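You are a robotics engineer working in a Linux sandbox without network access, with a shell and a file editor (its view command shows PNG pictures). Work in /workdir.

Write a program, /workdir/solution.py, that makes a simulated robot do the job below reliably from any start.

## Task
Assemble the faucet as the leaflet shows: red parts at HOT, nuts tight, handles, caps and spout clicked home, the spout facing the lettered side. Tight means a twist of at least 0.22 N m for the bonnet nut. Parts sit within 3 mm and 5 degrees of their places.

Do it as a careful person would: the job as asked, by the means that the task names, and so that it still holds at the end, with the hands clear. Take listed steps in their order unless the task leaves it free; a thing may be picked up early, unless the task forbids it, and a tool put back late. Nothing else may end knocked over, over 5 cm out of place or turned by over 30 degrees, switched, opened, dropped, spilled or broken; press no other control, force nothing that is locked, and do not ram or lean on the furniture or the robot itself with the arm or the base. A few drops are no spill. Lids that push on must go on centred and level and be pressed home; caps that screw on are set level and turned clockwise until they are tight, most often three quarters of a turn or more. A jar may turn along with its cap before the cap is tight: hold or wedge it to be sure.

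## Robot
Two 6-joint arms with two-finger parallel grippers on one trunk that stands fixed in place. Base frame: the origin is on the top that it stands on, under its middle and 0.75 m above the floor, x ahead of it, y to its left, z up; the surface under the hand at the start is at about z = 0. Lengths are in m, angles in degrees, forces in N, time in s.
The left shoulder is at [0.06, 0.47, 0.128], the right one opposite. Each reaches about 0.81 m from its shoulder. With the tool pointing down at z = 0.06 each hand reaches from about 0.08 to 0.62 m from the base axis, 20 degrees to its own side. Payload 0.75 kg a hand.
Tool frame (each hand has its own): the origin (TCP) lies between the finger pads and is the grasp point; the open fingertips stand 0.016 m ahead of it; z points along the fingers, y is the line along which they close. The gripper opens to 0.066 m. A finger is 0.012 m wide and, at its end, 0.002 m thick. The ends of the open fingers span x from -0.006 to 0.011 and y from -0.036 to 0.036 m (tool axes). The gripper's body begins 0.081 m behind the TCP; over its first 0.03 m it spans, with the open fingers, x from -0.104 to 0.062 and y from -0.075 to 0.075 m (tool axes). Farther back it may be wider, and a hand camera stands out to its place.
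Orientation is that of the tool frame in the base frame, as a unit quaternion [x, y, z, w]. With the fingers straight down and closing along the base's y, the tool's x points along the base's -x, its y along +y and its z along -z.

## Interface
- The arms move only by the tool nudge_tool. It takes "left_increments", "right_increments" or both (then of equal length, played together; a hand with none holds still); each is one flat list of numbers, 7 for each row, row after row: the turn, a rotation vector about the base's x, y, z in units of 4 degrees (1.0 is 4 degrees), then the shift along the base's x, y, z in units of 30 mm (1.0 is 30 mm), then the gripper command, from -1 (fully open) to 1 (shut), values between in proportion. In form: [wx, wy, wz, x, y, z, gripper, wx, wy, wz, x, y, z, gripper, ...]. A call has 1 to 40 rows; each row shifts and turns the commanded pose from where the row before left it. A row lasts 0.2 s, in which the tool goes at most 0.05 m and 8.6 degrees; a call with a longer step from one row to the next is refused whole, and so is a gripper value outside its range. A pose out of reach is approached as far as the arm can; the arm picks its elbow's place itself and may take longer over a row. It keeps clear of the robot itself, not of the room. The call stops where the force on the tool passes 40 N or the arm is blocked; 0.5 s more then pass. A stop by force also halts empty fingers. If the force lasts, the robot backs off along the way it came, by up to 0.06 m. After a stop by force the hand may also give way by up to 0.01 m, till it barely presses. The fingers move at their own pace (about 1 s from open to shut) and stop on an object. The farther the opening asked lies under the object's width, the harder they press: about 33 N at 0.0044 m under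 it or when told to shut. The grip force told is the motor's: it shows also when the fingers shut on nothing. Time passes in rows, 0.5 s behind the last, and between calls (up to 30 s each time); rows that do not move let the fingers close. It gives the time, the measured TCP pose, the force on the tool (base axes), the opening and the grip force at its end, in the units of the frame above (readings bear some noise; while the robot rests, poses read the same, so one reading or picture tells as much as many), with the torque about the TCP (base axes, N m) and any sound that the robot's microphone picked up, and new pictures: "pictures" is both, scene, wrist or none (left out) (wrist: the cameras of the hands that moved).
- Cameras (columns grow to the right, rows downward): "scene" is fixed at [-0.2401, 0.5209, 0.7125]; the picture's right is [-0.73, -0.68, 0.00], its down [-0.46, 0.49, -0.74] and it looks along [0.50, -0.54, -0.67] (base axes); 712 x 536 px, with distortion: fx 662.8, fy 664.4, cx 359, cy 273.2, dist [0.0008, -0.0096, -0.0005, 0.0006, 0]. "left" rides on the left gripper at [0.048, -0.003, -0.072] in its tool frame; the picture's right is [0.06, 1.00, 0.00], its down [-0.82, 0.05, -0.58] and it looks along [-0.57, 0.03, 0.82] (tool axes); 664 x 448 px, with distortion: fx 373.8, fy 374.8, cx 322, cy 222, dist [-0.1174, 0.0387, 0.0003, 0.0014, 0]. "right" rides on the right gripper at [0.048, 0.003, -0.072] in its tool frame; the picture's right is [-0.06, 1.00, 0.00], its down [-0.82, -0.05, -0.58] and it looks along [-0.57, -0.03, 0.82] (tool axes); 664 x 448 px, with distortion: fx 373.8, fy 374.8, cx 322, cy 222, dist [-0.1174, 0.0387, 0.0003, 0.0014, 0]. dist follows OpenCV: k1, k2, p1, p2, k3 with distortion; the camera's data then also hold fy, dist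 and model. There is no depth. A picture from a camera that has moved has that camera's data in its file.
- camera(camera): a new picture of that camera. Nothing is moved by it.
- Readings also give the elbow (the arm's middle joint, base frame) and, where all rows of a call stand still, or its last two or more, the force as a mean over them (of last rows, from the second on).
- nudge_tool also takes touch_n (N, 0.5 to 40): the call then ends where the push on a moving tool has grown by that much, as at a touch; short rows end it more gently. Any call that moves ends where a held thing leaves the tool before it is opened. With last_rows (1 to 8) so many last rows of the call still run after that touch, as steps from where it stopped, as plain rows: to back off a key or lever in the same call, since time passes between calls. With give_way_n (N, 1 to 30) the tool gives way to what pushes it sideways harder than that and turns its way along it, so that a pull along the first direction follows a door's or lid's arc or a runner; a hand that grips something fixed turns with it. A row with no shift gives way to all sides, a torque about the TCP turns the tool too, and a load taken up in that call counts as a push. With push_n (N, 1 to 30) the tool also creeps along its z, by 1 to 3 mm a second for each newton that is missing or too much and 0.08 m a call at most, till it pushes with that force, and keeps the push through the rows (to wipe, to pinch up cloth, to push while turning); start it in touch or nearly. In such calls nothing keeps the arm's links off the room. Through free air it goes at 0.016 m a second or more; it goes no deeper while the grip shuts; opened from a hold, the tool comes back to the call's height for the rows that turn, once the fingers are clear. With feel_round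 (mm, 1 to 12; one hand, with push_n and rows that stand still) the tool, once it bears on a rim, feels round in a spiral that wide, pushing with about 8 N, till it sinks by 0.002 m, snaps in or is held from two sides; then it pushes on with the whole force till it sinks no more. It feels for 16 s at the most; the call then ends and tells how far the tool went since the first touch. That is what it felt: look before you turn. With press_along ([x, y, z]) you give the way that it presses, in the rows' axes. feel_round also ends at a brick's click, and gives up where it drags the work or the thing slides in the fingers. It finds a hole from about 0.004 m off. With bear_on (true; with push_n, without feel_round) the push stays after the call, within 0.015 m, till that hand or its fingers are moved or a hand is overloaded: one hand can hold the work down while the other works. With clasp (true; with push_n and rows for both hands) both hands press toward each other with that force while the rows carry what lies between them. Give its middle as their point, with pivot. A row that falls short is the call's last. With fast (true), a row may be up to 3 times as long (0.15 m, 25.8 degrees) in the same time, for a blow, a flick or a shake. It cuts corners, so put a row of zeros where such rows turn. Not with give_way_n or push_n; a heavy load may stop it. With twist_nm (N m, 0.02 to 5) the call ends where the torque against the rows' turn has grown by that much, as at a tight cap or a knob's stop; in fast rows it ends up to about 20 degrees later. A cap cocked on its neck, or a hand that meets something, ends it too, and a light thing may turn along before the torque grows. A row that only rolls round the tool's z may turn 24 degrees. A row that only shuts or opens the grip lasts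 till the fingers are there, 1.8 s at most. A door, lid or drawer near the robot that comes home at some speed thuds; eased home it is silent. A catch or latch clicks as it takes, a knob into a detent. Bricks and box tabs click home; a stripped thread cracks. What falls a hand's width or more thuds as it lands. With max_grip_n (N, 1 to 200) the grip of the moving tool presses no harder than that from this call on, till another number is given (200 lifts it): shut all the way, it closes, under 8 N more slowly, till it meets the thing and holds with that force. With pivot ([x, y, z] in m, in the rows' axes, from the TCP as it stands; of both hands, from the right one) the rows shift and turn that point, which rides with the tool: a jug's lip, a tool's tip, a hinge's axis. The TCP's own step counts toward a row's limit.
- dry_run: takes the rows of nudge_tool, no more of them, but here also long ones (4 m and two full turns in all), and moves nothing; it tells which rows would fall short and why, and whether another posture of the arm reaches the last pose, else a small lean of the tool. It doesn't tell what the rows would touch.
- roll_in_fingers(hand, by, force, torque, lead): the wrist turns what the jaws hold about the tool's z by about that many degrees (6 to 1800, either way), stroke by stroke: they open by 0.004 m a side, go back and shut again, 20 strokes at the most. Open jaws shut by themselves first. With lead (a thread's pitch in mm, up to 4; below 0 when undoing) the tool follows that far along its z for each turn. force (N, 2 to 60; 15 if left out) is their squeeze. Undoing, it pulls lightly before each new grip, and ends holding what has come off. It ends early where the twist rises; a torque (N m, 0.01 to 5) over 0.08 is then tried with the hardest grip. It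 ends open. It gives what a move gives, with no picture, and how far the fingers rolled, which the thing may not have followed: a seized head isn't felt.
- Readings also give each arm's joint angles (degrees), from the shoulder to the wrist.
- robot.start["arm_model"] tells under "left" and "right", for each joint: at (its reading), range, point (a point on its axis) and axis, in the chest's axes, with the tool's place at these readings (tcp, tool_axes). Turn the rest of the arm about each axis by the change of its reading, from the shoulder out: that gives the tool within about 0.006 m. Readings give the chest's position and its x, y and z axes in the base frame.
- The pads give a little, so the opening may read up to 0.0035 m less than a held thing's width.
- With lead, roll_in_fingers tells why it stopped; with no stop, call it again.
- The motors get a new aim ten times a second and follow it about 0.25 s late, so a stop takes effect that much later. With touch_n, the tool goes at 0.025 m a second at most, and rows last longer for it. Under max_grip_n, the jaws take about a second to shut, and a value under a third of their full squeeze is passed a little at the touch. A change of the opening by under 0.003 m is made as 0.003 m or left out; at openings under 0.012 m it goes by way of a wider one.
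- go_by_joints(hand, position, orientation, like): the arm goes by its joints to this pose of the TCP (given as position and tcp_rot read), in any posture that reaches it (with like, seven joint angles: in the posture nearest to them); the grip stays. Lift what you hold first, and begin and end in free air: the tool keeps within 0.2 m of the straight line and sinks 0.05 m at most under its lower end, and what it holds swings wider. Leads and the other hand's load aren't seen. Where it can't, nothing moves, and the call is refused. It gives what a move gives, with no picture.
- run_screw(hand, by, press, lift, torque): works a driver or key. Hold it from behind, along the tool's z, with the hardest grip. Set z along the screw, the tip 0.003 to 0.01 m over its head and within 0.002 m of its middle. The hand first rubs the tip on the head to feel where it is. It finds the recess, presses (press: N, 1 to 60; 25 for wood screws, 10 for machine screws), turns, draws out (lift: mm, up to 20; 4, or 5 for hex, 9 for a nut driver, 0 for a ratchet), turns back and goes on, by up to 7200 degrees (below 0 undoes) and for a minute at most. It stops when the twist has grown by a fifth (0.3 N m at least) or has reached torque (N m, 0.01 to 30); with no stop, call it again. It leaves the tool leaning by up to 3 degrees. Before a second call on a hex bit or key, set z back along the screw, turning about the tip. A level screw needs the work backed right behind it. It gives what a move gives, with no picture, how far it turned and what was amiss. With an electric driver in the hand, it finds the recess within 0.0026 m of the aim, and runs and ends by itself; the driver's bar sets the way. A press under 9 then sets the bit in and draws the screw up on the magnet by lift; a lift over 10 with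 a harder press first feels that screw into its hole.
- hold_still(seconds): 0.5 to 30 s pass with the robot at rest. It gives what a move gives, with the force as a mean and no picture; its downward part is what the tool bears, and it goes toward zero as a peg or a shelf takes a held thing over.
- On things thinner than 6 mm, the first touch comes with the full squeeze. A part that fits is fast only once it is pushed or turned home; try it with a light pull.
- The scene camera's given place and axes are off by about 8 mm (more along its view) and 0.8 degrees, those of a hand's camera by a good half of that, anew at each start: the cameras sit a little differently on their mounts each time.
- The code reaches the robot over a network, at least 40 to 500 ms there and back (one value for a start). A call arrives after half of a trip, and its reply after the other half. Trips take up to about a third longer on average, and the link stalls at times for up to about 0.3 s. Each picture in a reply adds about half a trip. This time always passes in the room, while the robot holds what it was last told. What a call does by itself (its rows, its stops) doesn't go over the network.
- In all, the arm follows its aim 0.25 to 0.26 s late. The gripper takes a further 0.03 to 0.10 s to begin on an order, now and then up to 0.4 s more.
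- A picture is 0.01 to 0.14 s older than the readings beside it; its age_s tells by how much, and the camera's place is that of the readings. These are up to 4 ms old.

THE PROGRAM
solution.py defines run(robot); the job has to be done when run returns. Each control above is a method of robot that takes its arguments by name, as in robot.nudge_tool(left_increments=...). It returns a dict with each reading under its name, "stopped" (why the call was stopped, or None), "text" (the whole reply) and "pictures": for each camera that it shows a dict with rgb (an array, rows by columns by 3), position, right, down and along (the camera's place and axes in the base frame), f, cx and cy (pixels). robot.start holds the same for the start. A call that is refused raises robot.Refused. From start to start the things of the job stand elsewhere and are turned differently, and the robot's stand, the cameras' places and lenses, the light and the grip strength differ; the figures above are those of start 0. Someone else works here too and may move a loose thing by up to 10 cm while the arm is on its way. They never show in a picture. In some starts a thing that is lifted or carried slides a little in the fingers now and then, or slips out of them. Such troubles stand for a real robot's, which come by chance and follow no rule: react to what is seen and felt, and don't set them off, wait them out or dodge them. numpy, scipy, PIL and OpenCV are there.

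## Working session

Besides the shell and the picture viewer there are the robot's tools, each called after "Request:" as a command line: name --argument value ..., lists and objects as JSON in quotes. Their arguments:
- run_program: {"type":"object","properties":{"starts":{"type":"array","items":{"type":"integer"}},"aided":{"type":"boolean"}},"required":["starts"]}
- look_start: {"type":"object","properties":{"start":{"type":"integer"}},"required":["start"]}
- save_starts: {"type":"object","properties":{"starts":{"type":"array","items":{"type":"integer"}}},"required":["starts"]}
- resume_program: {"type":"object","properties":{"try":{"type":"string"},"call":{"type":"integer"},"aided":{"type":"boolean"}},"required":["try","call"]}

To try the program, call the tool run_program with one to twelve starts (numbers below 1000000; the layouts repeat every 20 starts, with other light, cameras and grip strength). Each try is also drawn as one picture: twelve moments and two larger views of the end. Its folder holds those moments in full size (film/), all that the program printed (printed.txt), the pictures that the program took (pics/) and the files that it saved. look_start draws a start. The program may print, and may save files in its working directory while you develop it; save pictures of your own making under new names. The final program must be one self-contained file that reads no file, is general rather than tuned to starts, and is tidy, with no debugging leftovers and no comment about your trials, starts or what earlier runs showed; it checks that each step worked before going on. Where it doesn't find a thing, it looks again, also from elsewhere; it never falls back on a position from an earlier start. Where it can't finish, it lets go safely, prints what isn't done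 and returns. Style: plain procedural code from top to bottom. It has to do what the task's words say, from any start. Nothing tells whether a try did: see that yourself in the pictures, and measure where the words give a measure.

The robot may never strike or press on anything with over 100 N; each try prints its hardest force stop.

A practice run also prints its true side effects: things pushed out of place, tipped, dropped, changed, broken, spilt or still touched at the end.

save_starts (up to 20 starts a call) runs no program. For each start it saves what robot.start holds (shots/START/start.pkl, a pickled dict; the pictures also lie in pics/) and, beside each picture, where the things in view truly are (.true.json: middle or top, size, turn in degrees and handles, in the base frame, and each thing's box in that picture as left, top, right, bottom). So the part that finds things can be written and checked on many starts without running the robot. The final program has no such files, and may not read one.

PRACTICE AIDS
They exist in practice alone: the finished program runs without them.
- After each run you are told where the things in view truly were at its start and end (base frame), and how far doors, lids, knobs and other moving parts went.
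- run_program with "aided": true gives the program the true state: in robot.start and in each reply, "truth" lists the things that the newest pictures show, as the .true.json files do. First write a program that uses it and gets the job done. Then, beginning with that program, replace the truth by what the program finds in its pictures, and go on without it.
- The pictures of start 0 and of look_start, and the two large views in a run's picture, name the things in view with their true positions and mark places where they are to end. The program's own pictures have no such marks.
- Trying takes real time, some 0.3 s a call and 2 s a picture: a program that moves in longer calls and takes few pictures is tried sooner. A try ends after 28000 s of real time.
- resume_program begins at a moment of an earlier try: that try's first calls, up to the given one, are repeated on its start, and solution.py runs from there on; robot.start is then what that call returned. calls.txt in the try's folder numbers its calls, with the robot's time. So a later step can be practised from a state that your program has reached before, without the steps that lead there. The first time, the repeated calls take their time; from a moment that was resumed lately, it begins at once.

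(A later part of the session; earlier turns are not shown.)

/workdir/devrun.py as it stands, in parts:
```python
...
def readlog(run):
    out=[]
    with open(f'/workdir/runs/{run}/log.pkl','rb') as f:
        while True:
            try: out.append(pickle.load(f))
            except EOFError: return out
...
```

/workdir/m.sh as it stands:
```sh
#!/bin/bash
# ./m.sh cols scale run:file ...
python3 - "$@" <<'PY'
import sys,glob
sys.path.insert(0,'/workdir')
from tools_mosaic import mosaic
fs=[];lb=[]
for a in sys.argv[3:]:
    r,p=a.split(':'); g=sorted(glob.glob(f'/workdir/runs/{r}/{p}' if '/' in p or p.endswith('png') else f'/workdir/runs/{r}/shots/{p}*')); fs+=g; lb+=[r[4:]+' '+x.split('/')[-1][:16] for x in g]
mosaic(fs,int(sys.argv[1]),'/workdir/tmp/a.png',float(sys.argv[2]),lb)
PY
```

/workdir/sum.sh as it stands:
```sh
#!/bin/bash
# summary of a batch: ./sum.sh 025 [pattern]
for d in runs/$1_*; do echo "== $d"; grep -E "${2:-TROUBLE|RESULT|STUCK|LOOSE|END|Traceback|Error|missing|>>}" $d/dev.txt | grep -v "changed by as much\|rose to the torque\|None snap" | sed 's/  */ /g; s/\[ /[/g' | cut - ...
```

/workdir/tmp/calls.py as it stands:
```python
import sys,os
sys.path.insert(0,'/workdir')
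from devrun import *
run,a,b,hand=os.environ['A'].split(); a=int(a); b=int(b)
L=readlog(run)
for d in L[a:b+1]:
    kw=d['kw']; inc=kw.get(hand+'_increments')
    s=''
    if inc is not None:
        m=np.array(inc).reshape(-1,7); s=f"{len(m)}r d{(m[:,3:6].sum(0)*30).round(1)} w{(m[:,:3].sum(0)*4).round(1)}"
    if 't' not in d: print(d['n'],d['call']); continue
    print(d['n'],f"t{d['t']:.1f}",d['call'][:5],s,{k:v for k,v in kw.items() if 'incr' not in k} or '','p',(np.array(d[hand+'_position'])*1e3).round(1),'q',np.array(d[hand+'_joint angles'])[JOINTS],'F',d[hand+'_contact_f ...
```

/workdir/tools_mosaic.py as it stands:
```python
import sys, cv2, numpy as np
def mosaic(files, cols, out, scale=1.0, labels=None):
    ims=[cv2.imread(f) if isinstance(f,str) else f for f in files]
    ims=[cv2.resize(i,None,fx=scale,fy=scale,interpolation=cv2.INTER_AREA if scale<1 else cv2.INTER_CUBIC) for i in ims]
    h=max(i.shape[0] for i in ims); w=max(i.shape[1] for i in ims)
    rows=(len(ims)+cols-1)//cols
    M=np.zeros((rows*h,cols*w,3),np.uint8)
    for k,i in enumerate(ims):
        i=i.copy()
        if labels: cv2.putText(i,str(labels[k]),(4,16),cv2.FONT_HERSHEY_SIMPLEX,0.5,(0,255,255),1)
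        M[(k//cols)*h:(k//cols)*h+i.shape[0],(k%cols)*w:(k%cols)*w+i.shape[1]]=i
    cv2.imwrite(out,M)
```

Request:
run_program --starts '[21,32,33,37,66,25]' --aided true

```text
start 21: the program ran to its end; ended at 1466 s after 829 calls; force stops 0; side effects: none; picture: runs/032_start21/film.png
truly, at the start (base frame, m): faucet body middle [0.31, -0.07, 0.04], turned -90.0 degrees; hot valve middle [0.453, 0.306, 0.035], turned 9.0 degrees; bell cover middle [0.47, 0.236, 0.026], turned -138.0 degrees; cold valve middle [0.422, 0.052, 0.01], turned 2.0 degrees; bell cover middle [0.269, 0.139, 0.026], turned -177.0 degrees; spout sleeve middle [0.223, -0.451, 0.02], turned -1.0 degrees; bonnet nut middle [0.365, 0.204, 0.016], turned -24.0 degrees; cross handle middle [0.361, -0.294, 0.021], turned -97.0 degrees; hot index cap middle [0.231, -0.378, 0.015], turned -86.0 degrees; bonnet nut middle [0.321, 0.289, 0.016], turned -7.0 degrees; cross handle middle [0.327, -0.44, 0.021], turned 83.0 degrees; cold index cap middle [0.277, -0.278, 0.015], turned -97.0 degrees; gooseneck spout middle [0.444, -0.351, 0.104], turned -7.0 degrees; faucet valve board middle [0.345, 0.223, 0.004], turned -90.0 degrees; faucet leaflet middle [0.621, -0.035, 0.133], turned -91.0 degrees; faucet trim board middle [0.352, -0.363, 0.015], turned -97.0 degrees
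truly, at the end (base frame, m): faucet body middle [0.308, -0.074, 0.04], turned -91.0 degrees; bell cover middle [0.311, 0.027, 0.074], turned 176.0 degrees; bell cover middle [0.306, -0.176, 0.074], turned 63.0 degrees; spout sleeve middle [0.308, -0.074, 0.068], turned -3.0 degrees; cross handle middle [0.306, -0.176, 0.109], turned 179.0 degrees; hot index cap middle [0.31, 0.028, 0.125], turned 47.0 degrees; cross handle middle [0.31, 0.028, 0.109], turned 87.0 degrees; cold index cap middle [0.306, -0.176, 0.125], turned -169.0 degrees; gooseneck spout middle [0.262, -0.073, 0.155], turned -91.0 degrees; faucet trim board middle [0.351, -0.363, 0.015], turned -97.0 degrees; faucet valve board middle [0.345, 0.223, 0.004], turned -90.0 degrees; checked towel middle [0.641, 0.404, 0.019], its own corners [[0.602, 0.506, 0.001], [0.549, 0.411, 0.001], [0.719, 0.351, 0.01], [0.722, 0.385, 0.001]], 22% lying open

start 32: the program ran to its end; ended at 1585 s after 887 calls; force stops 0; side effects: none; picture: runs/032_start32/film.png
truly, at the start (base frame, m): faucet body middle [0.31, -0.07, 0.04], turned -90.0 degrees; hot valve middle [0.435, 0.237, 0.035], turned 136.0 degrees; bell cover middle [0.415, 0.11, 0.026], turned -123.0 degrees; cold valve middle [0.239, 0.276, 0.035], turned -119.0 degrees; bell cover middle [0.4, 0.325, 0.026], turned -12.0 degrees; spout sleeve middle [0.247, -0.414, 0.02], turned -89.0 degrees; bonnet nut middle [0.33, 0.112, 0.016], turned 27.0 degrees; cross handle middle [0.33, -0.288, 0.021], turned -89.0 degrees; hot index cap middle [0.261, -0.36, 0.015], turned -133.0 degrees; bonnet nut middle [0.333, 0.275, 0.016], turned 114.0 degrees; cross handle middle [0.336, -0.405, 0.021], turned 12.0 degrees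; cold index cap middle [0.241, -0.243, 0.015], turned -26.0 degrees; gooseneck spout middle [0.42, -0.332, 0.104], turned 1.0 degrees; faucet valve board middle [0.345, 0.22, 0.004], turned -90.0 degrees; faucet leaflet middle [0.603, 0.004, 0.133], turned -92.0 degrees; faucet trim board middle [0.331, -0.358, 0.015], turned -89.0 degrees
truly, at the end (base frame, m): faucet body middle [0.307, -0.072, 0.04], turned -90.0 degrees; bell cover middle [0.307, 0.029, 0.074], turned -159.0 degrees; bell cover middle [0.308, -0.173, 0.074], turned -11.0 degrees; spout sleeve middle [0.307, -0.072, 0.068], turned -59.0 degrees; cross handle middle [0.308, -0.173, 0.109], turned 180.0 degrees; hot index cap middle [0.307, 0.03, 0.125], turned -157.0 degrees; cross handle middle [0.307, 0.03, 0.109], turned -1.0 degrees; cold index cap middle [0.308, -0.173, 0.125], turned -105.0 degrees; gooseneck spout middle [0.261, -0.072, 0.155], turned -90.0 degrees; faucet trim board middle [0.329, -0.358, 0.015], turned -89.0 degrees; faucet valve board middle [0.345, 0.22, 0.004], turned -90.0 degrees; checked towel middle [0.641, 0.404, 0.019], its own corners [[0.602, 0.506, 0.001], [0.549, 0.411, 0.001], [0.719, 0.351, 0.01], [0.722, 0.385, 0.001]], 22% lying open

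start 33: the program ran to its end; ended at 1658 s after 917 calls; force stops 0; side effects: none; picture: runs/032_start33/film.png
truly, at the start (base frame, m): faucet body middle [0.31, -0.07, 0.04], turned -90.0 degrees; hot valve middle [0.28, 0.273, 0.035], turned 178.0 degrees; bell cover middle [0.224, 0.258, 0.026], turned 78.0 degrees; cold valve middle [0.417, 0.319, 0.035], turned 87.0 degrees; bell cover middle [0.324, 0.327, 0.026], turned -116.0 degrees; spout sleeve middle [0.213, -0.325, 0.017], turned -180.0 degrees; bonnet nut middle [0.312, 0.149, 0.016], turned 12.0 degrees; cross handle middle [0.374, -0.347, 0.021], turned -105.0 degrees; bonnet nut middle [0.385, 0.233, 0.016], turned 98.0 degrees; cross handle middle [0.367, -0.469, 0.021], turned -180.0 degrees; cold index cap middle [0.296, -0.268, 0.015], turned -85.0 degrees; gooseneck spout middle [0.444, -0.333, 0.104], turned -1.0 degrees; faucet valve board middle [0.347, 0.243, 0.004], turned -92.0 degrees; faucet trim board middle [0.354, -0.356, 0.015], turned -91.0 degrees; faucet leaflet middle [0.608, 0.027, 0.133], turned -92.0 degrees
truly, at the end (base frame, m): faucet body middle [0.31, -0.076, 0.04], turned -90.0 degrees; bell cover middle [0.31, -0.178, 0.074], turned -10.0 degrees; bell cover middle [0.311, 0.025, 0.074], turned -127.0 degrees; spout sleeve middle [0.31, -0.076, 0.068], turned 77.0 degrees; cross handle middle [0.31, -0.178, 0.109], turned 0.0 degrees; hot index cap middle [0.31, 0.026, 0.125], turned 51.0 degrees; cross handle middle [0.31, 0.026, 0.109], turned -91.0 degrees; cold index cap middle [0.31, -0.178, 0.125], turned -59.0 degrees; gooseneck spout middle [0.264, -0.074, 0.155], turned -93.0 degrees; faucet trim board middle [0.354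, -0.356, 0.015], turned -91.0 degrees; faucet valve board middle [0.347, 0.243, 0.004], turned -92.0 degrees; checked towel middle [0.641, 0.404, 0.019], its own corners [[0.602, 0.506, 0.001], [0.549, 0.411, 0.001], [0.719, 0.351, 0.01], [0.722, 0.385, 0.001]], 22% lying open

start 37: the program ran to its end; ended at 1653 s after 913 calls; force stops 0; side effects: none; picture: runs/032_start37/film.png
truly, at the start (base frame, m): faucet body middle [0.31, -0.07, 0.04], turned -90.0 degrees; hot valve middle [0.528, 0.166, 0.01], turned -95.0 degrees; bell cover middle [0.265, 0.139, 0.026], turned -28.0 degrees; cold valve middle [0.299, 0.258, 0.035], turned 146.0 degrees; bell cover middle [0.439, 0.301, 0.026], turned -131.0 degrees; spout sleeve middle [0.223, -0.48, 0.02], turned 90.0 degrees; bonnet nut middle [0.422, 0.204, 0.016], turned -135.0 degrees; cross handle middle [0.323, -0.297, 0.021], turned -91.0 degrees; hot index cap middle [0.217, -0.311, 0.015], turned -47.0 degrees; bonnet nut middle [0.346, 0.321, 0.016], turned -93.0 degrees; cross handle middle [0.343, -0.445, 0.021], turned -95.0 degrees; cold index cap middle [0.224, -0.267, 0.015], turned 126.0 degrees; gooseneck spout middle [0.412, -0.344, 0.104], turned -1.0 degrees; faucet valve board middle [0.349, 0.234, 0.004], turned -93.0 degrees; faucet leaflet middle [0.614, -0.12, 0.133], turned -87.0 degrees; faucet trim board middle [0.322, -0.367, 0.015], turned -91.0 degrees
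truly, at the end (base frame, m): faucet body middle [0.311, -0.071, 0.04], turned -89.0 degrees; bell cover middle [0.313, -0.173, 0.074], turned -159.0 degrees; bell cover middle [0.309, 0.03, 0.074], turned 168.0 degrees; spout sleeve middle [0.311, -0.071, 0.068], turned -3.0 degrees; cross handle middle [0.309, 0.03, 0.109], turned -89.0 degrees; cross handle middle [0.313, -0.173, 0.109], turned 180.0 degrees; cold index cap middle [0.313, -0.173, 0.125], turned 58.0 degrees; gooseneck spout middle [0.265, -0.072, 0.155], turned -88.0 degrees; faucet trim board middle [0.322, -0.367, 0.015], turned -91.0 degrees; faucet valve board middle [0.349, 0.234, 0.004], turned -93.0 degrees; faucet leaflet middle [0.614, -0.12, 0.133], turned -87.0 degrees; checked towel middle [0.641, 0.404, 0.019], its own corners [[0.602, 0.506, 0.001], [0.549, 0.411, 0.001], [0.719, 0.351, 0.01], [0.722, 0.385, 0.001]], 22% lying open

start 66: the program ran to its end; ended at 1687 s after 914 calls; force stops 0; side effects: none; picture: runs/032_start66/film.png
truly, at the start (base frame, m): faucet body middle [0.321, 0.036, 0.04], turned -89.0 degrees; hot valve middle [0.329, 0.414, 0.035], turned 99.0 degrees; bell cover middle [0.439, 0.446, 0.026], turned -114.0 degrees; cold valve middle [0.416, 0.331, 0.035], turned -164.0 degrees; bell cover middle [0.245, 0.389, 0.026], turned -49.0 degrees; spout sleeve middle [0.289, -0.39, 0.02], turned 112.0 degrees; bonnet nut middle [0.309, 0.236, 0.016], turned 91.0 degrees; cross handle middle [0.356, -0.216, 0.021], turned -93.0 degrees; bonnet nut middle [0.333, 0.291, 0.016], turned 83.0 degrees; cross handle middle [0.352, -0.311, 0.021], turned -93.0 degrees; cold index cap middle [0.284, -0.206, 0.015], turned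 131.0 degrees; gooseneck spout middle [0.444, -0.266, 0.104], turned -3.0 degrees; faucet valve board middle [0.344, 0.33, 0.004], turned -88.0 degrees; checked towel middle [0.641, 0.504, 0.019], its own corners [[0.602, 0.606, 0.001], [0.549, 0.511, 0.001], [0.719, 0.451, 0.01], [0.722, 0.485, 0.001]], 22% lying open; faucet trim board middle [0.353, -0.286, 0.015], turned -93.0 degrees
truly, at the end (base frame, m): faucet body middle [0.32, 0.036, 0.04], turned -90.0 degrees; bell cover middle [0.32, 0.138, 0.074], turned 155.0 degrees; bell cover middle [0.321, -0.066, 0.074], turned -141.0 degrees; spout sleeve middle [0.32, 0.035, 0.068], turned -141.0 degrees; cross handle middle [0.32, 0.137, 0.109], turned 91.0 degrees; hot index cap middle [0.32, 0.137, 0.125], turned 121.0 degrees; cross handle middle [0.32, -0.066, 0.109], turned 0.0 degrees; cold index cap middle [0.32, -0.066, 0.125], turned 162.0 degrees; gooseneck spout middle [0.274, 0.035, 0.155], turned -89.0 degrees; faucet valve board middle [0.345, 0.331, 0.004], turned -88.0 degrees; faucet trim board middle [0.352, -0.287, 0.015], turned -93.0 degrees; checked towel middle [0.641, 0.504, 0.019], its own corners [[0.602, 0.606, 0.001], [0.549, 0.511, 0.001], [0.719, 0.451, 0.01], [0.722, 0.485, 0.001]], 22% lying open

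start 25: the program ran to its end; ended at 1566 s after 823 calls; force stops 0; side effects: none; picture: runs/032_start25/film.png
truly, at the start (base frame, m): faucet body middle [0.275, -0.112, 0.04], turned -96.0 degrees; hot valve middle [0.243, 0.173, 0.035], turned -20.0 degrees; bell cover middle [0.416, 0.291, 0.023], turned -177.0 degrees; cold valve middle [0.371, 0.074, 0.035], turned 42.0 degrees; bell cover middle [0.412, 0.156, 0.026], turned -178.0 degrees; spout sleeve middle [0.225, -0.532, 0.02], turned 3.0 degrees; bonnet nut middle [0.317, 0.199, 0.016], turned -42.0 degrees; cross handle middle [0.28, -0.355, 0.021], turned 162.0 degrees; hot index cap middle [0.199, -0.411, 0.015], turned -5.0 degrees; bonnet nut middle [0.23, 0.256, 0.016], turned 49.0 degrees; cross handle middle [0.296, -0.439, 0.021], turned -91.0 degrees; cold index cap middle [0.199, -0.359, 0.015], turned -128.0 degrees; gooseneck spout middle [0.387, -0.391, 0.104], turned -1.0 degrees; faucet valve board middle [0.285, 0.188, 0.004], turned -96.0 degrees; faucet leaflet middle [0.559, 0.004, 0.133], turned -87.0 degrees; faucet trim board middle [0.296, -0.414, 0.015], turned -91.0 degrees
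truly, at the end (base frame, m): faucet body middle [0.273, -0.112, 0.04], turned -96.0 degrees; bell cover middle [0.283, -0.012, 0.074], turned 65.0 degrees; bell cover middle [0.263, -0.214, 0.074], turned 163.0 degrees; spout sleeve middle [0.273, -0.112, 0.068], turned 74.0 degrees; cross handle middle [0.283, -0.011, 0.109], turned -96.0 degrees; gooseneck spout middle [0.227, -0.108, 0.155], turned -95.0 degrees; faucet trim board middle [0.295, -0.414, 0.015], turned -90.0 degrees; faucet valve board middle [0.286, 0.188, 0.004], turned -96.0 degrees; checked towel middle [0.591, 0.354, 0.019], its own corners [[0.552, 0.456, 0.001], [0.498, 0.361, 0.001], [0.669, 0.301, 0.009], [0.67, 0.336, 0.001]], 22% lying open
```

```bash
cd /workdir; ./sum.sh 032 "TROUBLE|STUCK|LOOSE|END|Traceback|Error|missing|>>|SWIVEL|CREEP|measure spout" 150; cat runs/032_*/printed.txt
```

```text
== runs/032_start21
[55 t115] missing []
[55 t115] after search missing []
[249 t495] >> roll_in_fingers the grip shut on nothing None
[435 t942] held 0.6 LOOSE [0.83 -0.17 -1.68 0.32 4.5 -0.11] [14, -25, 23, 21, 22] F[0.1 0.4 1.3] M[-0.12 0.07 0.01] w41.4 g28.1 TRUTH d[-0. -0.3 -0.5]
[712 t1305] STUCK (0, 0) 4.3
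[828 t1456] measure spout 0.67 [-0.34 -0.31 -2.04 -0. 0.36 -0.52] [125, 123, 93, 90, 92, 73, 125, 122, 94, 96, 84, 80, 127, 128, 87, 83, 78, 76] TRUTH
[829 t1466] END 0
== runs/032_start25
[55 t126] missing []
[55 t126] after search missing []
[582 t1218] STUCK (0, 0) 13.4
[822 t1556] measure spout 0.66 [-0.13 -0.01 0.27 -0.11 0.45 0.75] [141, 141, 153, 108, 59, 28, 135, 131, 147, 99, 57, 29, 123, 129, 121, 67, 59, 32] T
[823 t1566] END 0
== runs/032_start32
[55 t125] missing []
[55 t125] after search missing []
[298 t668] held 0.61 LOOSE [-0.02 0.09 -0.5 -0.34 0.93 -0.25] [16, 16, 3, 3, 18] F[1.2 -1.1 -2.2] M[-0.06 -0.08 -0.03] w36.6 g32.8 TRUTH d[1.8 -0.6 -0
[436 t990] STUCK (0, 0) 24.0
[451 t1003] STUCK (-1.5, 0) 23.6
[598 t1193] STUCK (0, 0) 3.9
[616 t1209] STUCK (-1.5, 0) 2.9
[655 t1269] held 0.57 LOOSE [0.11 -0.15 0.02 0.08 -2.31 0.25] [22, 27, 17, 16, 16] F[2.6 5.4 0.9] M[-0.05 0.05 -0.05] w19.7 g33.0 TRUTH d[-1.6 0.8 -0.
[720 t1352] STUCK (0, 0) 11.8
[886 t1575] measure spout 0.58 [-1.03 0.22 0.42 0.07 0.66 -1.41] [91, 87, 84, 59, 57, 50, 93, 90, 76, 63, 59, 52, 93, 95, 60, 53, 51, 47] TRUTH d[0.5 
[887 t1585] END 0
== runs/032_start33
[55 t123] missing []
[55 t123] after search missing []
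[427 t929] >> roll_in_fingers the grip shut on nothing None
[475 t1046] held 0.59 LOOSE [1.79 0.13 -1.48 -0.45 4.92 -1.93] [14, 11, 9, 19, 9] F[1.8 3.2 0. ] M[-0.08 0.08 -0.01] w41.0 g30.4 TRUTH d[0.2 0.7 -0.6]
[652 t1284] TROUBLE the fingers missed the handle close_on < take < fetch < mount < attempt
[916 t1648] measure spout 0.55 [-0.91 -0.01 0.45 -0.09 0.58 -2.7 ] [73, 79, 79, 60, 36, 29, 69, 72, 68, 53, 46, 52, 67, 67, 57, 49, 50, 50] TRUTH d[0.
[917 t1658] END 0
== runs/032_start37
[55 t117] missing []
[55 t117] after search missing []
[68 t172] TROUBLE the fingers missed the red valve close_on < take < fetch < mount < attempt
[78 t189] TROUBLE no hand can take the red valve as it lies next_move < fetch < mount < attempt
[124 t283] >> nudge_tool stopped in row 3 (left hand): the arm was blocked; the commanded pose is now the measured None
[124 t283] TROUBLE the left arm was stopped play < travel < look_at < approach < fetch < mount
[292 t522] >> roll_in_fingers the grip shut on nothing None
[454 t1018] >> roll_in_fingers the grip shut on nothing None
[508 t1118] STUCK (0, 0) 22.0
[522 t1129] STUCK (-1.5, 0) 22.0
[722 t1390] held 0.53 LOOSE [-0.12 0.25 2.95 -0.2 -8.32 1.02] [7, 13, 18, 14, 16] F[0.2 0.5 -2. ] M[0.01 -0.09 -0.04] w19.4 g32.7 TRUTH d[2. 1.6 1.6] 
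[795 t1487] STUCK (0, 0) 4.2
[912 t1645] measure spout 0.7 [-0.21 -0.04 -0.09 -0.06 0.31 0.3 ] [112, 112, 106, 79, 36, 30, 110, 111, 112, 89, 36, -3, 149, 157, 147, 50, 27, 12] TR
[913 t1653] END 0
== runs/032_start66
[55 t119] missing []
[55 t119] after search missing []
[268 t581] >> nudge_tool stopped in row 3 (right hand): the held thing left the tool; the commanded pose is now the None
[268 t581] TROUBLE the nut slipped out of the fingers check_grip < send < play < glide < take < fetch
[580 t1168] held 0.54 LOOSE [1.94 0.02 2.51 -0.45 1.23 -1.28] [-4, 0, -20, -10, 16] F[0.5 -0.1 -2.3] M[-0.01 -0.04 0.01] w19.2 g32.7 TRUTH d[0.3 -1.7 
[600 t1213] held 0.53 LOOSE [0.56 0.13 3.69 -0.07 4.65 0.38] [-1, 17, 15, 12, 10] F[0.1 1. -2.1] M[-0.06 0.02 0.01] w19.2 g32.4 TRUTH d[1.3 -0.1 0.6] 
[864 t1594] measure spout 0.51 [1.12 -0.37 -0.52 0.46 -0.75 117.54] [79, 80, 43, 0, -21, -27, 82, 63, 63, 36, -16, -18, 80, 76, 55, 9, -23, -25] TRUTH
[864 t1594] SWIVEL left 5.0 -118 -118 [0. 0. 0.07] 30
[891 t1646] measure spout 0.55 [-0.16 0.9 0.38 1.26 -1.51 0.15] [88, 88, 61, -17, -24, -31, 84, 84, 60, -16, -23, -31, 92, 81, 53, -25, -38, -38] TRUT
[891 t1646] SWIVEL left 2.6 0 0 [0. 0. 0.07] 40
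[913 t1682] measure spout 0.69 [-0.64 0.9 0.09 -0.77 0.72 1.53] [162, 132, 78, -24, -19, -33, 157, 95, 78, -30, -14, -36, 79, 90, 35, -9, -24, -30] TR
[914 t1687] END 0
```

```bash
cd /workdir && grep -h -E "measure" runs/032_start{37,25}/dev.txt | sed -E 's/\] \[[-0-9, ]*\] TRUTH/] TRUTH/; s/  */ /g; s/\[ /[/g' | cut -c1-170; cat seg.sh; ./seg.sh 032_start37 55 160 200
```

```text
[124 t283] >> nudge_tool stopped in row 3 (left hand): the arm was blocked; the commanded pose is now the measured None
[168 t335] measure red valve 0.53 [0.76 -0.74 0.88 -0.96 -0.61 0. ] TRUTH d[0. -0.7 0. ] tilt 0 yaw 86.0
[242 t432] measure blue valve 0.49 [0.28 0.93 0.56 1.45 -0.67 -0. ] TRUTH d[-0. -0.3 0. ] tilt 0 yaw 131.0
[355 t765] measure nut 0.77 [0.08 0.42 -0.09 0.4 0.15 -0. ] TRUTH d[0.8 0.3 -0. ] tilt 0 yaw 211.0
[474 t1070] measure nut 0.67 [-0.11 -1.09 0.4 -0.54 0.4 0. ] TRUTH d[0.2 -0.3 -0. ] tilt 0 yaw 114.0
[553 t1158] measure sleeve 0.75 [-0.15 -0.34 0.25 -1.09 -0.95 0.01] TRUTH d[-0. 0. -0.5] tilt 0 yaw 86.0
[593 t1206] measure bell 0.68 [0.81 0.32 0.76 0.35 -0.97 -0. ] TRUTH d[-0.2 -0.7 0. ] tilt 0 yaw 257.0
[657 t1297] measure bell 0.73 [0.02 -0.8 0.32 -0.02 -0.62 -0. ] TRUTH d[0.2 -0.3 -0. ] tilt 0 yaw -70.0
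[711 t1366] measure handle 0.59 [0.3 -0.14 1.18 0.15 -0.52 -0.35] TRUTH d[-0.2 -0.7 0. ] tilt 0 yaw 0.0
[763 t1440] measure handle 0.69 [0.24 -0.04 1.21 0.11 -0.54 -1.55] TRUTH d[0.2 -0.3 -0. ] tilt 0 yaw 269.0
[819 t1510] measure red cap 0.96 [-0.05 -0.02 0.24 -0.15 -0.12 0. ] TRUTH d[-0.2 -0.7 -0.5] tilt 0 yaw -34.0
[856 t1560] measure blue cap 0.88 [-0.35 -0.44 0.41 -0.03 -0.47 -0. ] TRUTH d[0.2 -0.3 -0.5] tilt 0 yaw 147.0
[912 t1645] measure spout 0.7 [-0.21 -0.04 -0.09 -0.06 0.31 0.3 ] TRUTH d[0.5 -0.2 -0. ] tilt 0 yaw 1.0
[106 t224] measure red valve 0.4 [0.43 -0.73 1.11 -0.44 -0.7 -0. ] TRUTH d[-0.6 -0.1 0. ] tilt 0 yaw 95.0
[169 t304] measure blue valve 0.45 [0.51 0.38 1.71 1.16 -0.7 0. ] TRUTH d[0.6 0.1 -0. ] tilt 0 yaw 136.0
[280 t617] measure nut 0.62 [-0. -0.4 -0.29 -0.71 0.31 0. ] TRUTH d[0.1 -0.3 -0. ] tilt 0 yaw -1.0
[392 t913] measure nut 0.71 [-0.05 -0.3 -0.35 -0.61 0.47 -0. ] TRUTH d[0.6 0.1 -0. ] tilt 0 yaw 91.0
[447 t992] measure sleeve 0.76 [0.05 -0.34 0.15 0.27 -0.18 -0. ] TRUTH d[-0. 0. -0.5] tilt 0 yaw 170.0
[487 t1055] measure bell 0.75 [0.31 -0.2 0.28 0.19 -0.3 -0. ] TRUTH d[-0.6 -1.1 0. ] tilt 0 yaw 161.0
[551 t1162] measure bell 0.71 [-0.13 -0.83 0.16 0.22 -0.16 0. ] TRUTH d[0.6 -0.9 0. ] tilt 0 yaw 259.0
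[614 t1254] measure handle 0.65 [-0.04 -0.71 1.6 0.11 -0.28 -0.53] TRUTH d[-0.6 -0.1 -0. ] tilt 0 yaw 0.0
[673 t1337] measure handle 0.59 [-0.18 -0.66 1.6 -0.33 -0.02 -0.54] TRUTH d[0.6 0.1 0. ] tilt 0 yaw 180.0
[715 t1404] measure red cap 0.89 [-0.11 -0.24 -0.65 -0.62 -0.09 -0. ] TRUTH d[-0.6 -0.1 -0.5] tilt 0 yaw -51.0
[757 t1467] measure blue cap 0.9 [0.07 -0.52 0.33 0.22 -0.06 -0. ] TRUTH d[0.6 0.1 -0.5] tilt 0 yaw 49.0
[822 t1556] measure spout 0.66 [-0.13 -0.01 0.27 -0.11 0.45 0.75] TRUTH d[0.3 -0.9 -0. ] tilt 0 yaw 1.0
#!/bin/bash
# ./seg.sh run from to
awk -v a=$2 -v b=$3 '{n=substr($1,2)+0; if(n>=a && n<=b) print}' runs/$1/dev.txt | sed 's/  */ /g; s/\[ /[/g; s/ t[0-9]*\]//' | cut -c1-${4:-175}
[55 l [0.2 0.4 -0.6 -0.8 0.7 3.1] [0.3 0.7 7.8] [0.1 0. -0.4] | r [-0.4 -0. 0.1 0.9 -0.1 2.1] [-1.1 -1.7 8.2] [-0.1 0.3 0.1] body [310.4 -69.3] -0.04
[55 missing []
[55 after search missing []
[55 CHECKPOINT found 55
[57 PLAN red valve hot left 29.7 tilt 23 at [502. 169. 10.] to [417. 427. 10.]
[61 refit red valve 0.49 [-1.05 -0.06 -0.29 -0. -0.6 0.58] tilt 92 TRUTH d[71.4 -28.6 0.9] tilt 90
[66 at grasp [0.14 0.32 -0.02 0.18 -0.31 -0.17] F[1.5 -0.5 3.1] M[0.04 -0.12 -0.05] w32.9 g0.0
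[67 shut [0.79 5.31 -1.15 0.33 0.14 0.48] F[0.9 2.1 7.1] M[0.17 0.09 0.05] w0.0 g26.2
[68 TROUBLE the fingers missed the red valve close_on < take < fetch < mount < attempt
[72 changes []
[78 examine [519. 168. 0.] [('red valve', np.float64(1.42), np.float64(0.93), array([592., 143., 10.]), 92, 'TRUTH d[-0.5 -0.4 0.4] tilt 90')]
[78 TROUBLE no hand can take the red valve as it lies next_move < fetch < mount < attempt
[80 changes []
[86 examine [592. 143. 0.] [('red valve', np.float64(0.92), np.float64(0.88), array([592., 144., 10.]), 91, 'TRUTH d[-0.6 -0.5 0.1] tilt 90')]
[86 PLAN red valve hot left 44.8 tilt 44 at [577. 153. 10.] to [450. 422. 10.]
[90 refit red valve 0.69 [-0.06 -0.53 -0.49 1.4 -1.47 0.05] tilt 90 TRUTH d[-0.5 -0. 0.3] tilt 90
[94 at grasp [-0.52 0.25 0.16 -0.27 -0.06 0.01] F[-3.7 2.2 1.7] M[0.06 0.08 -0.05] w33.1 g0.0
[95 shut [-0.14 0.02 -0.4 -0.37 -0.1 0. ] F[-3.6 1.4 0.3] M[0.07 0.1 -0.07] w16.9 g32.9
[97 held 0.71 firm [0.09 -0.01 -0. -0. -0.58 -0.24] [19, 12, 11, 7, -1] F[1. 0.3 -1.5] M[-0.02 -0.06 0.01] w16.9 g33.2 TRUTH d[0.2 -0.9 -0.8] tilt 90 vs 90
[99 held 0.77 firm [0.19 -0.01 0.14 -0.01 -0.26 -0.27] [21, -18, 12, 12, -13] F[-0.2 0.4 0.6] M[0. 0. -0.02] w16.9 g33.2 TRUTH d[0.4 -0.2 0. ] tilt 95 vs 95
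[102 >> nudge_tool stopped in row 7 (left hand): the force on the tool changed by as much as was asked; the c None
[102 down [0.86 0.72 -1.07 0.37 -0.06 -0.23] F[0.8 0.4 1.1] M[-0.06 -0.05 -0.03] w16.9 g32.9
[105 PLAN red valve hot left 19.1 tilt 35 at [450. 422. 10.] to [390. 460. 0.]
[109 refit red valve 0.77 [-0.25 0.38 -0.57 0.48 -0.02 -0.01] tilt 90 TRUTH d[1. -0.8 0.4] tilt 90
[112 at grasp [0.6 0. 0.26 -0.11 0.11 0.17] F[1.7 1.3 1. ] M[-0.02 0.07 -0.04] w33.8 g0.0
[113 shut [0.13 -1.16 -0.48 -0.15 0.33 0.17] F[-0.5 1. 4. ] M[-0.06 0. -0.01] w12.5 g33.4
[115 held 0.68 firm [0.17 -0.05 -0.04 -0. -0.06 0.41] [21, 10, 1, -17, 8] F[-0.4 -0.2 -1.7] M[0.02 -0.06 0.05] w12.5 g33.1 TRUTH d[0.6 -0.7 0.7] tilt 90 vs 89
[117 held 0.62 firm [0.21 -0.04 -0.04 0.24 0.05 0.14] [18, 8, 7, -4, 5] F[-3.2 -0.5 0.6] M[0.05 -0.12 0.06] w12.5 g33.2 TRUTH d[1.1 0.1 -0.1] tilt 5 vs 4
[120 >> nudge_tool stopped in row 6 (left hand): the force on the tool changed by as much as was asked; the c None
[120 down [-0.83 -0.32 0.91 0.08 -0.06 0.13] F[1. 1.3 3.6] M[0. -0.04 0.01] w12.5 g32.9
[123 PLAN red valve hot left 4.4 tilt 15 at [390. 460. 0.] to None
[124 >> nudge_tool stopped in row 3 (left hand): the arm was blocked; the commanded pose is now the measured None
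[124 TROUBLE the left arm was stopped play < travel < look_at < approach < fetch < mount
[124 PLAN red valve hot left 4.4 tilt 15 at [390. 460. 0.] to None
[128 refit red valve 0.79 [1.1 2.76 -0. 0. -0. 2.4 ] tilt 0 TRUTH d[0.7 -0.1 0. ] tilt 0
[131 at grasp [-0.06 -0.14 -0.68 0.12 0.02 -0.11] F[-0.1 0. 1.4] M[0.03 0.09 -0.03] w33.6 g0.0
[132 shut [-0.24 -0.96 -1.59 0.1 0.2 -0.14] F[-1.4 -0.2 5.4] M[0. 0.05 0. ] w12.5 g33.1
[134 held 0.63 firm [0.23 0.06 0.26 0.08 -0.98 0.03] [23, 4, 4, 12, -22] F[0.9 0.1 -1. ] M[-0.01 -0.02 0. ] w12.5 g32.8 TRUTH d[1.3 -0.4 -0.5] tilt 1 vs 1
[136 held 0.65 firm [0.18 0.03 0.43 0.02 -0.71 0.01] [24, 13, 6, 5, -17] F[1. -1.1 0.9] M[0.12 0.02 0. ] w12.5 g33.0 TRUTH d[-0.4 -0.3 -0.8] tilt 1 vs 0
[136 body 0.78 74 marks 36 42 [0.03 -0.17 -0.01 -0.01 0.02 -0.08]
[150 sink 0 [0.6 -0.4 24.2] [-1.21 -0.66 -0. ] F[-0.3 -0.4 0.6] M[0.07 0.02 -0.02] w12.5 g33.0
[151 sink 0 [0.8 0.7 18.9] [-0.63 -0.36 -0. ] F[-1.5 1.3 0.1] M[-0.05 -0.02 0.04] w12.5 g32.9
[152 sink 0 [0.7 0.7 18.4] [-0.6 -0.29 0.02] F[-1.4 0.3 2.1] M[0.08 0.1 -0.02] w12.5 g32.5
[153 sink 0 [-0.1 0.3 14.8] [-0.36 0.01 0.03] F[-0.6 -1. 1. ] M[-0.1 0.01 0.01] w12.5 g33.1
[154 sink 0 [-0.2 0.2 12.7] [-0.19 0.1 0.02] F[0.3 -0.8 0.7] M[0.04 0.04 0.01] w12.5 g33.3
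[155 sink 0 [-0.1 0. 10.6] [-0.06 0.25 0.1 ] F[0.3 -2.2 1.4] M[-0.13 -0.04 -0.03] w12.5 g33.2
[156 sink 0 [-0.1 0.3 8. ] [0.2 0.37 0.06] F[-0.2 -1.3 1. ] M[0.01 0.03 0.02] w12.5 g34.2
[157 sink 0 [-0.2 0.3 7.1] [0.27 0.34 -0.02] F[0. -2.2 1.8] M[-0.03 -0.01 0.02] w12.5 g32.9
[158 sink 0 [-0.3 0.5 3.4] [0.63 0.5 -0.02] F[0.8 -2.4 1.9] M[-0.13 0.01 0.04] w12.5 g32.7
[159 sink 0 [-0.2 0.6 2.4] [0.68 0.52 -0.01] F[1.1 -3.8 0.9] M[-0.04 0.03 0.01] w12.5 g32.9
[160 sink 0 [-0.1 0.7 0.5] [0.91 0.48 -0.12] F[-0.7 0.4 2.6] M[-0.18 -0.03 -0.01] w12.5 g32.6
```

```bash
cd /workdir && ./seg.sh 032_start33 640 680 200; ./seg.sh 032_start33 875 917 200; ls runs/032_start37/shots | head -24
```

```text
[641 body 0.81 278 marks 181 199 [-0.21 -0.07 -0.05 -0.01 -0.01 -0.03]
[641 measure bell 0.69 [-0.07 -0.47 0.02 -0.51 0.22 -0. ] [82, 88, 53, -10, -25, -29] TRUTH d[-0. -0.3 0. ] tilt 0 yaw 80.0
[641 RESULT bell cold False 0.0 0.6 -0.0
[641 CHECKPOINT step7 641
[643 PLAN handle hot right 7.4 tilt 20 at [368. -463. 3.] to None
[647 refit handle 0.37 [2.86 -1.06 0.94 -0. -0. -0.5 ] tilt 0 TRUTH d[-4.3 -3.7 4.4] tilt 0
[650 at grasp [0.03 0.84 0.07 -0.11 -0.13 0.17] F[1. -0.3 2.8] M[0.04 0.1 0.05] w40.0 g0.1
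[651 shut [0.07 0.68 -0.39 0.01 -0.08 0. ] F[-1.5 -0.4 11.2] M[-0.11 0.12 0. ] w26.2 g30.3
[652 TROUBLE the fingers missed the handle close_on < take < fetch < mount < attempt
[656 changes []
[662 examine [370. -464. 0.] [('handle', np.float64(0.77), np.float64(0.64), array([370., -464., 22.]), 0, 'TRUTH d[-1.3 -0.3 -0.9] tilt 0'), ('handle', np.float64(0.34), np.float64(0.19), array([464.
[662 PLAN handle hot right 7.5 tilt 20 at [370. -464. 9.] to None
[666 refit handle 0.62 [0.21 0.03 0.09 -0. -0. -90.13] tilt 0 TRUTH d[-1.5 -0.3 -1. ] tilt 0
[674 at grasp [-0.74 -0.16 -0.38 -0.13 0.06 -0.05] F[1.1 0.5 1.1] M[0.01 -0.02 0.05] w40.0 g0.1
[675 shut [-0.57 -0.98 0.47 -0.49 -0.05 0.46] F[1.9 -1.1 10.2] M[0.04 -0.06 0.02] w19.7 g30.0
[677 held 0.62 firm [1.01 -0.01 0.07 -0.19 -0.08 -0.09] [46, 33, 22, 19, 16] F[-0.2 -0.6 -1.7] M[0. -0.08 0.06] w19.7 g29.8 TRUTH d[-1.1 -0.4 -0.6] tilt 1 vs 1
[679 held 0.56 firm [1. 0.07 0.16 -0.2 -0.28 -1.63] [36, 12, 22, 2, 19] F[1.4 6.5 0.9] M[-0.07 0.05 -0.01] w19.7 g30.0 TRUTH d[0.1 0.2 -0. ] tilt 0 vs 0
[679 body 0.61 38 marks 13 22 [0.26 -0.07 -0. -0.01 0.01 -0.02]
[891 sink 0 [2.6 0. 23.1] [0.02 -0.37 -0.22] F[-1.7 -2.2 -2.9] M[0.05 -0.1 0.02] w16.2 g30.2
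[892 sink 0 [2.5 -0.2 22.2] [-0.09 -0.32 -0.22] F[-0.1 0.2 -1. ] M[-0.13 0.01 -0.01] w16.2 g30.1
[893 sink 0 [2. 0.5 20.7] [-0.12 -0.14 -0.21] F[-1.3 -1.1 -1.6] M[-0.01 -0.02 0. ] w16.2 g29.8
[894 sink 0 [1.8 0.4 20.5] [-0.17 -0.13 -0.2 ] F[-0.9 0.1 2. ] M[-0.09 0.08 -0.02] w16.2 g30.2
[895 sink 0 [0.5 -0.3 13.8] [-0.91 0.39 -0.15] F[-1.2 -1.6 -3.4] M[-0.03 -0.04 -0.02] w16.2 g29.9
[896 sink 0 [0.7 -0.1 13.1] [-0.92 0.4 -0.16] F[-0.1 -0.7 -1.8] M[-0.07 0.06 -0.01] w16.2 g30.2
[897 sink 0 [0.7 -0.3 10.1] [-1.22 0.58 -0.12] F[-1.7 0. -0.7] M[0. 0.05 -0.04] w16.2 g29.7
[898 sink 0 [0.6 -0.2 8.9] [-1.3 0.62 -0.16] F[0.4 0.6 -0.2] M[-0.04 0.06 -0.06] w16.2 g30.0
[899 sink 0 [0.6 -0.3 6.8] [-1.35 0.64 -0.12] F[-0.6 1.2 0.4] M[0.01 0.02 -0.03] w16.2 g29.7
[900 sink 0 [0.6 -0.6 5.1] [-1.54 0.75 -0.13] F[0.3 0.3 -0.2] M[0.02 0.02 0.01] w16.2 g29.9
[901 sink 0 [0.2 -0.9 3. ] [-1.81 0.9 -0.08] F[-2.1 -1.9 -0.4] M[0.25 -0.1 0.02] w16.2 g29.5
[902 sink 0 [0.2 -0.9 2.9] [-1.82 0.9 -0.08] F[-1.9 -0.9 3.1] M[0.05 -0.03 0. ] w16.2 g30.2
[903 sink 0 [0.3 -0.8 2.8] [-1.82 0.91 -0.03] F[-2.9 -4.5 3.6] M[0.11 -0.01 -0.05] w16.2 g29.7
[904 sink 0 [0.3 -0.8 2.8] [-1.83 0.92 -0.03] F[-1. -1.5 7.3] M[-0.14 0.09 -0.02] w16.2 g30.2
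[905 sink 10 [0.3 -1. 2.4] [-1.94 0.98 0.01] F[-2.3 -2.6 10.6] M[0.24 -0.07 0.02] w16.2 g29.6
[906 sink 14 [0.3 -1.1 2.3] [-1.95 0.99 0.01] F[-1.5 -1.8 12.2] M[0.14 -0.01 0.01] w16.2 g29.8
[907 sink 15 [0.2 -1.3 2.2] [-1.99 0.99 0.01] F[-1.4 0.5 16.2] M[-0.01 0. -0.03] w16.2 g30.2
[908 sink 19 [0.2 -1.3 2.1] [-2. 1. 0.07] F[-1.8 -0.6 16.8] M[0.08 -0.01 0.03] w16.2 g29.9
[909 >> nudge_tool None snap
[909 sink 20 [-2.3 -4.1 1.2] [-2.54 1.52 -0.02] F[-4.8 -6.4 18.3] M[0.2 -0.06 -0.01] w16.3 g30.1
[916 body 0.91 254 marks 98 100 [-0.37 -0.13 0.02 -0. -0. 0.02]
[916 measure spout 0.55 [-0.91 -0.01 0.45 -0.09 0.58 -2.7 ] [73, 79, 79, 60, 36, 29, 69, 72, 68, 53, 46, 52, 67, 67, 57, 49, 50, 50] TRUTH d[0.5 2. -0. ] tilt 0 yaw -3.0
[916 RESULT spout middle True 0.5 0.7 -2.7
[916 CHECKPOINT step12 916
[917 END 0
0061_000_refit.jpg
0061_001_refit.jpg
0072_002_change.jpg
0078_003_examine.jpg
0078_004_examine.jpg
0078_005_examine.jpg
0080_006_change.jpg
0086_007_examine.jpg
0086_008_examine.jpg
0086_009_examine.jpg
0090_010_refit.jpg
0090_011_refit.jpg
0097_012_held.jpg
0099_013_held.jpg
0109_014_refit.jpg
0109_015_refit.jpg
0115_016_held.jpg
0117_017_held.jpg
0128_018_refit.jpg
0128_019_refit.jpg
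0134_020_held.jpg
0136_021_held.jpg
0136_022_hover.jpg
0168_023_measure.jpg
```

```bash
cd /workdir && ./m.sh 2 0.7 032_start37:0061 032_start33:0647 032_start37:0072 032_start37:0128_018; cat c.sh; ./c.sh 032_start37 120 127 left; python3 - <<'EOF'
from devrun import *
L=readlog('032_start37')
for r in L[55:70]:
    if r.get('truth'): print(r['n'],r['call'],[(t['centre'],t.get('yaw')) for t in r['truth'] if t['name']=='hot valve'])
print(L[124]['text'][:600]); print(np.array(L[124]['kw']['left_increments']).reshape(-1,7)[:8])
EOF
```

```text
#!/bin/bash
A="$*" python3 - < /workdir/tmp/calls.py | sed 's/  */ /g; s/\[ /[/g; s/ nudge//'
120 t278.0 7r d[2.8 0.4 -19.6] w[-0.1 -0.1 -0.2] {'touch_n': 4} p [394.7 466.8 37. ] q [-17.9 29.3 101.1 32. 89.9 28.4] F [1.0, 1.3, 3.6] w 12.5 stopped in r
121 t278.8 1r d[2. 0.7 3.9] w[0.3 -0.8 0. ] p [394.7 466.8 37.1] q [-17.9 29.2 101.1 32. 89.9 28.4] F [-1.4, -0.8, -1.1] w 12.5 
122 t280.3 3r d[0. 0. 0.] w[0. 0. 0.] p [394.6 467. 37.2] q [-17.9 29.2 101.1 31.9 89.9 28.4] F [0.6, 0.6, -0.8] w 33.6 
123 t281.5 3r d[14.2 30.4 21.4] w[-0.4 1.6 -0.1] p [409.6 488.8 61.8] q [-19.8 30.3 93.7 30.5 97.2 30.3] F [-3.5, -1.6, 0.4] w 33.6 
124 t282.8 16r d[-22.6 -52.5 91.2] w[51.8 -14.3 33.1] p [411. 488.9 80.3] q [-19.6 29.1 91.9 30.6 100.4 32.4] F [1.0, 0.3, 1.4] w 33.6 stopped in r
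125 t286.0 12r d[-41.6 -41.1 66.3] w[38.3 -33.3 -20.1] p [370.1 448.1 140.4] q [3.5 -6.5 114.5 1. 71.9 40.9] F [2.6, -0.6, 1.3] w 33.6 
126 t286.8 1r d[0. 0. 0.] w[0. 0. 0.] {'pictures': 'wrist'} p [369.9 447.8 140.4] q [3.6 -6.6 114.6 0.8 71.9 40.9] F [3.5, 0.4, 0.0] w 33.6 
127 t290.0 13r d[9.4 19.3 -51.1] w[3.2 -19.9 -68.6] p [377.7 465.8 89.7] q [-5. -8.9 129.3 12.5 47.1 -45. ] F [3.3, -0.5, 0.1] w 33.6 
55 nudge_tool [([0.528, 0.166, 0.01], -95.0)]
56 nudge_tool [([0.528, 0.166, 0.01], -95.0)]
57 camera [([0.528, 0.166, 0.01], -95.0)]
58 nudge_tool [([0.528, 0.166, 0.01], -95.0)]
59 nudge_tool [([0.528, 0.166, 0.01], -95.0)]
60 nudge_tool [([0.563, 0.151, 0.01], -105.0)]
61 nudge_tool [([0.599, 0.138, 0.01], 59.0)]
62 nudge_tool [([0.599, 0.138, 0.01], 59.0)]
63 nudge_tool [([0.599, 0.138, 0.01], 59.0)]
64 nudge_tool [([0.599, 0.138, 0.01], 59.0)]
65 nudge_tool [([0.599, 0.138, 0.01], 59.0)]
66 nudge_tool [([0.599, 0.138, 0.01], 59.0)]
67 nudge_tool [([0.599, 0.138, 0.01], 59.0)]
68 nudge_tool [([0.599, 0.138, 0.01], 59.0)]
69 nudge_tool [([0.599, 0.138, 0.01], 59.0)]
t: 282.8
left_position: [0.411, 0.4889, 0.0803]
left_tcp_rot: [-0.438, 0.79, -0.22, -0.368]
left_contact_force: [1.0, 0.3, 1.4]
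left_ft_torque: [-0.03, 0.02, -0.05]
left_grip_width: 0.0336
left_grip_force: 0.0
left_joint angles: [-19.6, 29.1, 0.0, 91.9, 30.6, 100.4, 32.4]
left_elbow: [0.2458, 0.536, 0.3609]
right_position: [0.3324, -0.3511, 0.2984]
right_tcp_rot: [-0.021, 1.0, -0.005, -0.002]
right_contact_force: [0.6, -0.2, -0.1]
right_ft_torque: [0.02, 0.03, -0.02]
right_grip_width: 0.0659
right_grip_force: 0.1
right_joint angles: [23.9, -10.2, 0.0, 87.8, -0.5, 102.8, 21.4]
right_elbow: [0.0
[[ 0.13 -0.52  0.02  0.06 -0.    1.07 -0.01]
 [ 0.   -0.   -0.01 -0.04 -0.01  0.65 -0.01]
 [ 0.    0.    0.    0.    0.    0.   -0.01]
 [ 1.35  0.5   0.4  -0.17 -0.28 -0.07 -0.01]
 [ 1.29  0.27  0.48 -0.09 -0.19  0.05 -0.01]
 [ 1.26  0.16  0.53 -0.08 -0.17  0.06 -0.01]
 [ 1.21  0.05  0.58 -0.08 -0.15  0.07 -0.01]
 [ 1.16 -0.06  0.62 -0.07 -0.13  0.08 -0.01]]
```

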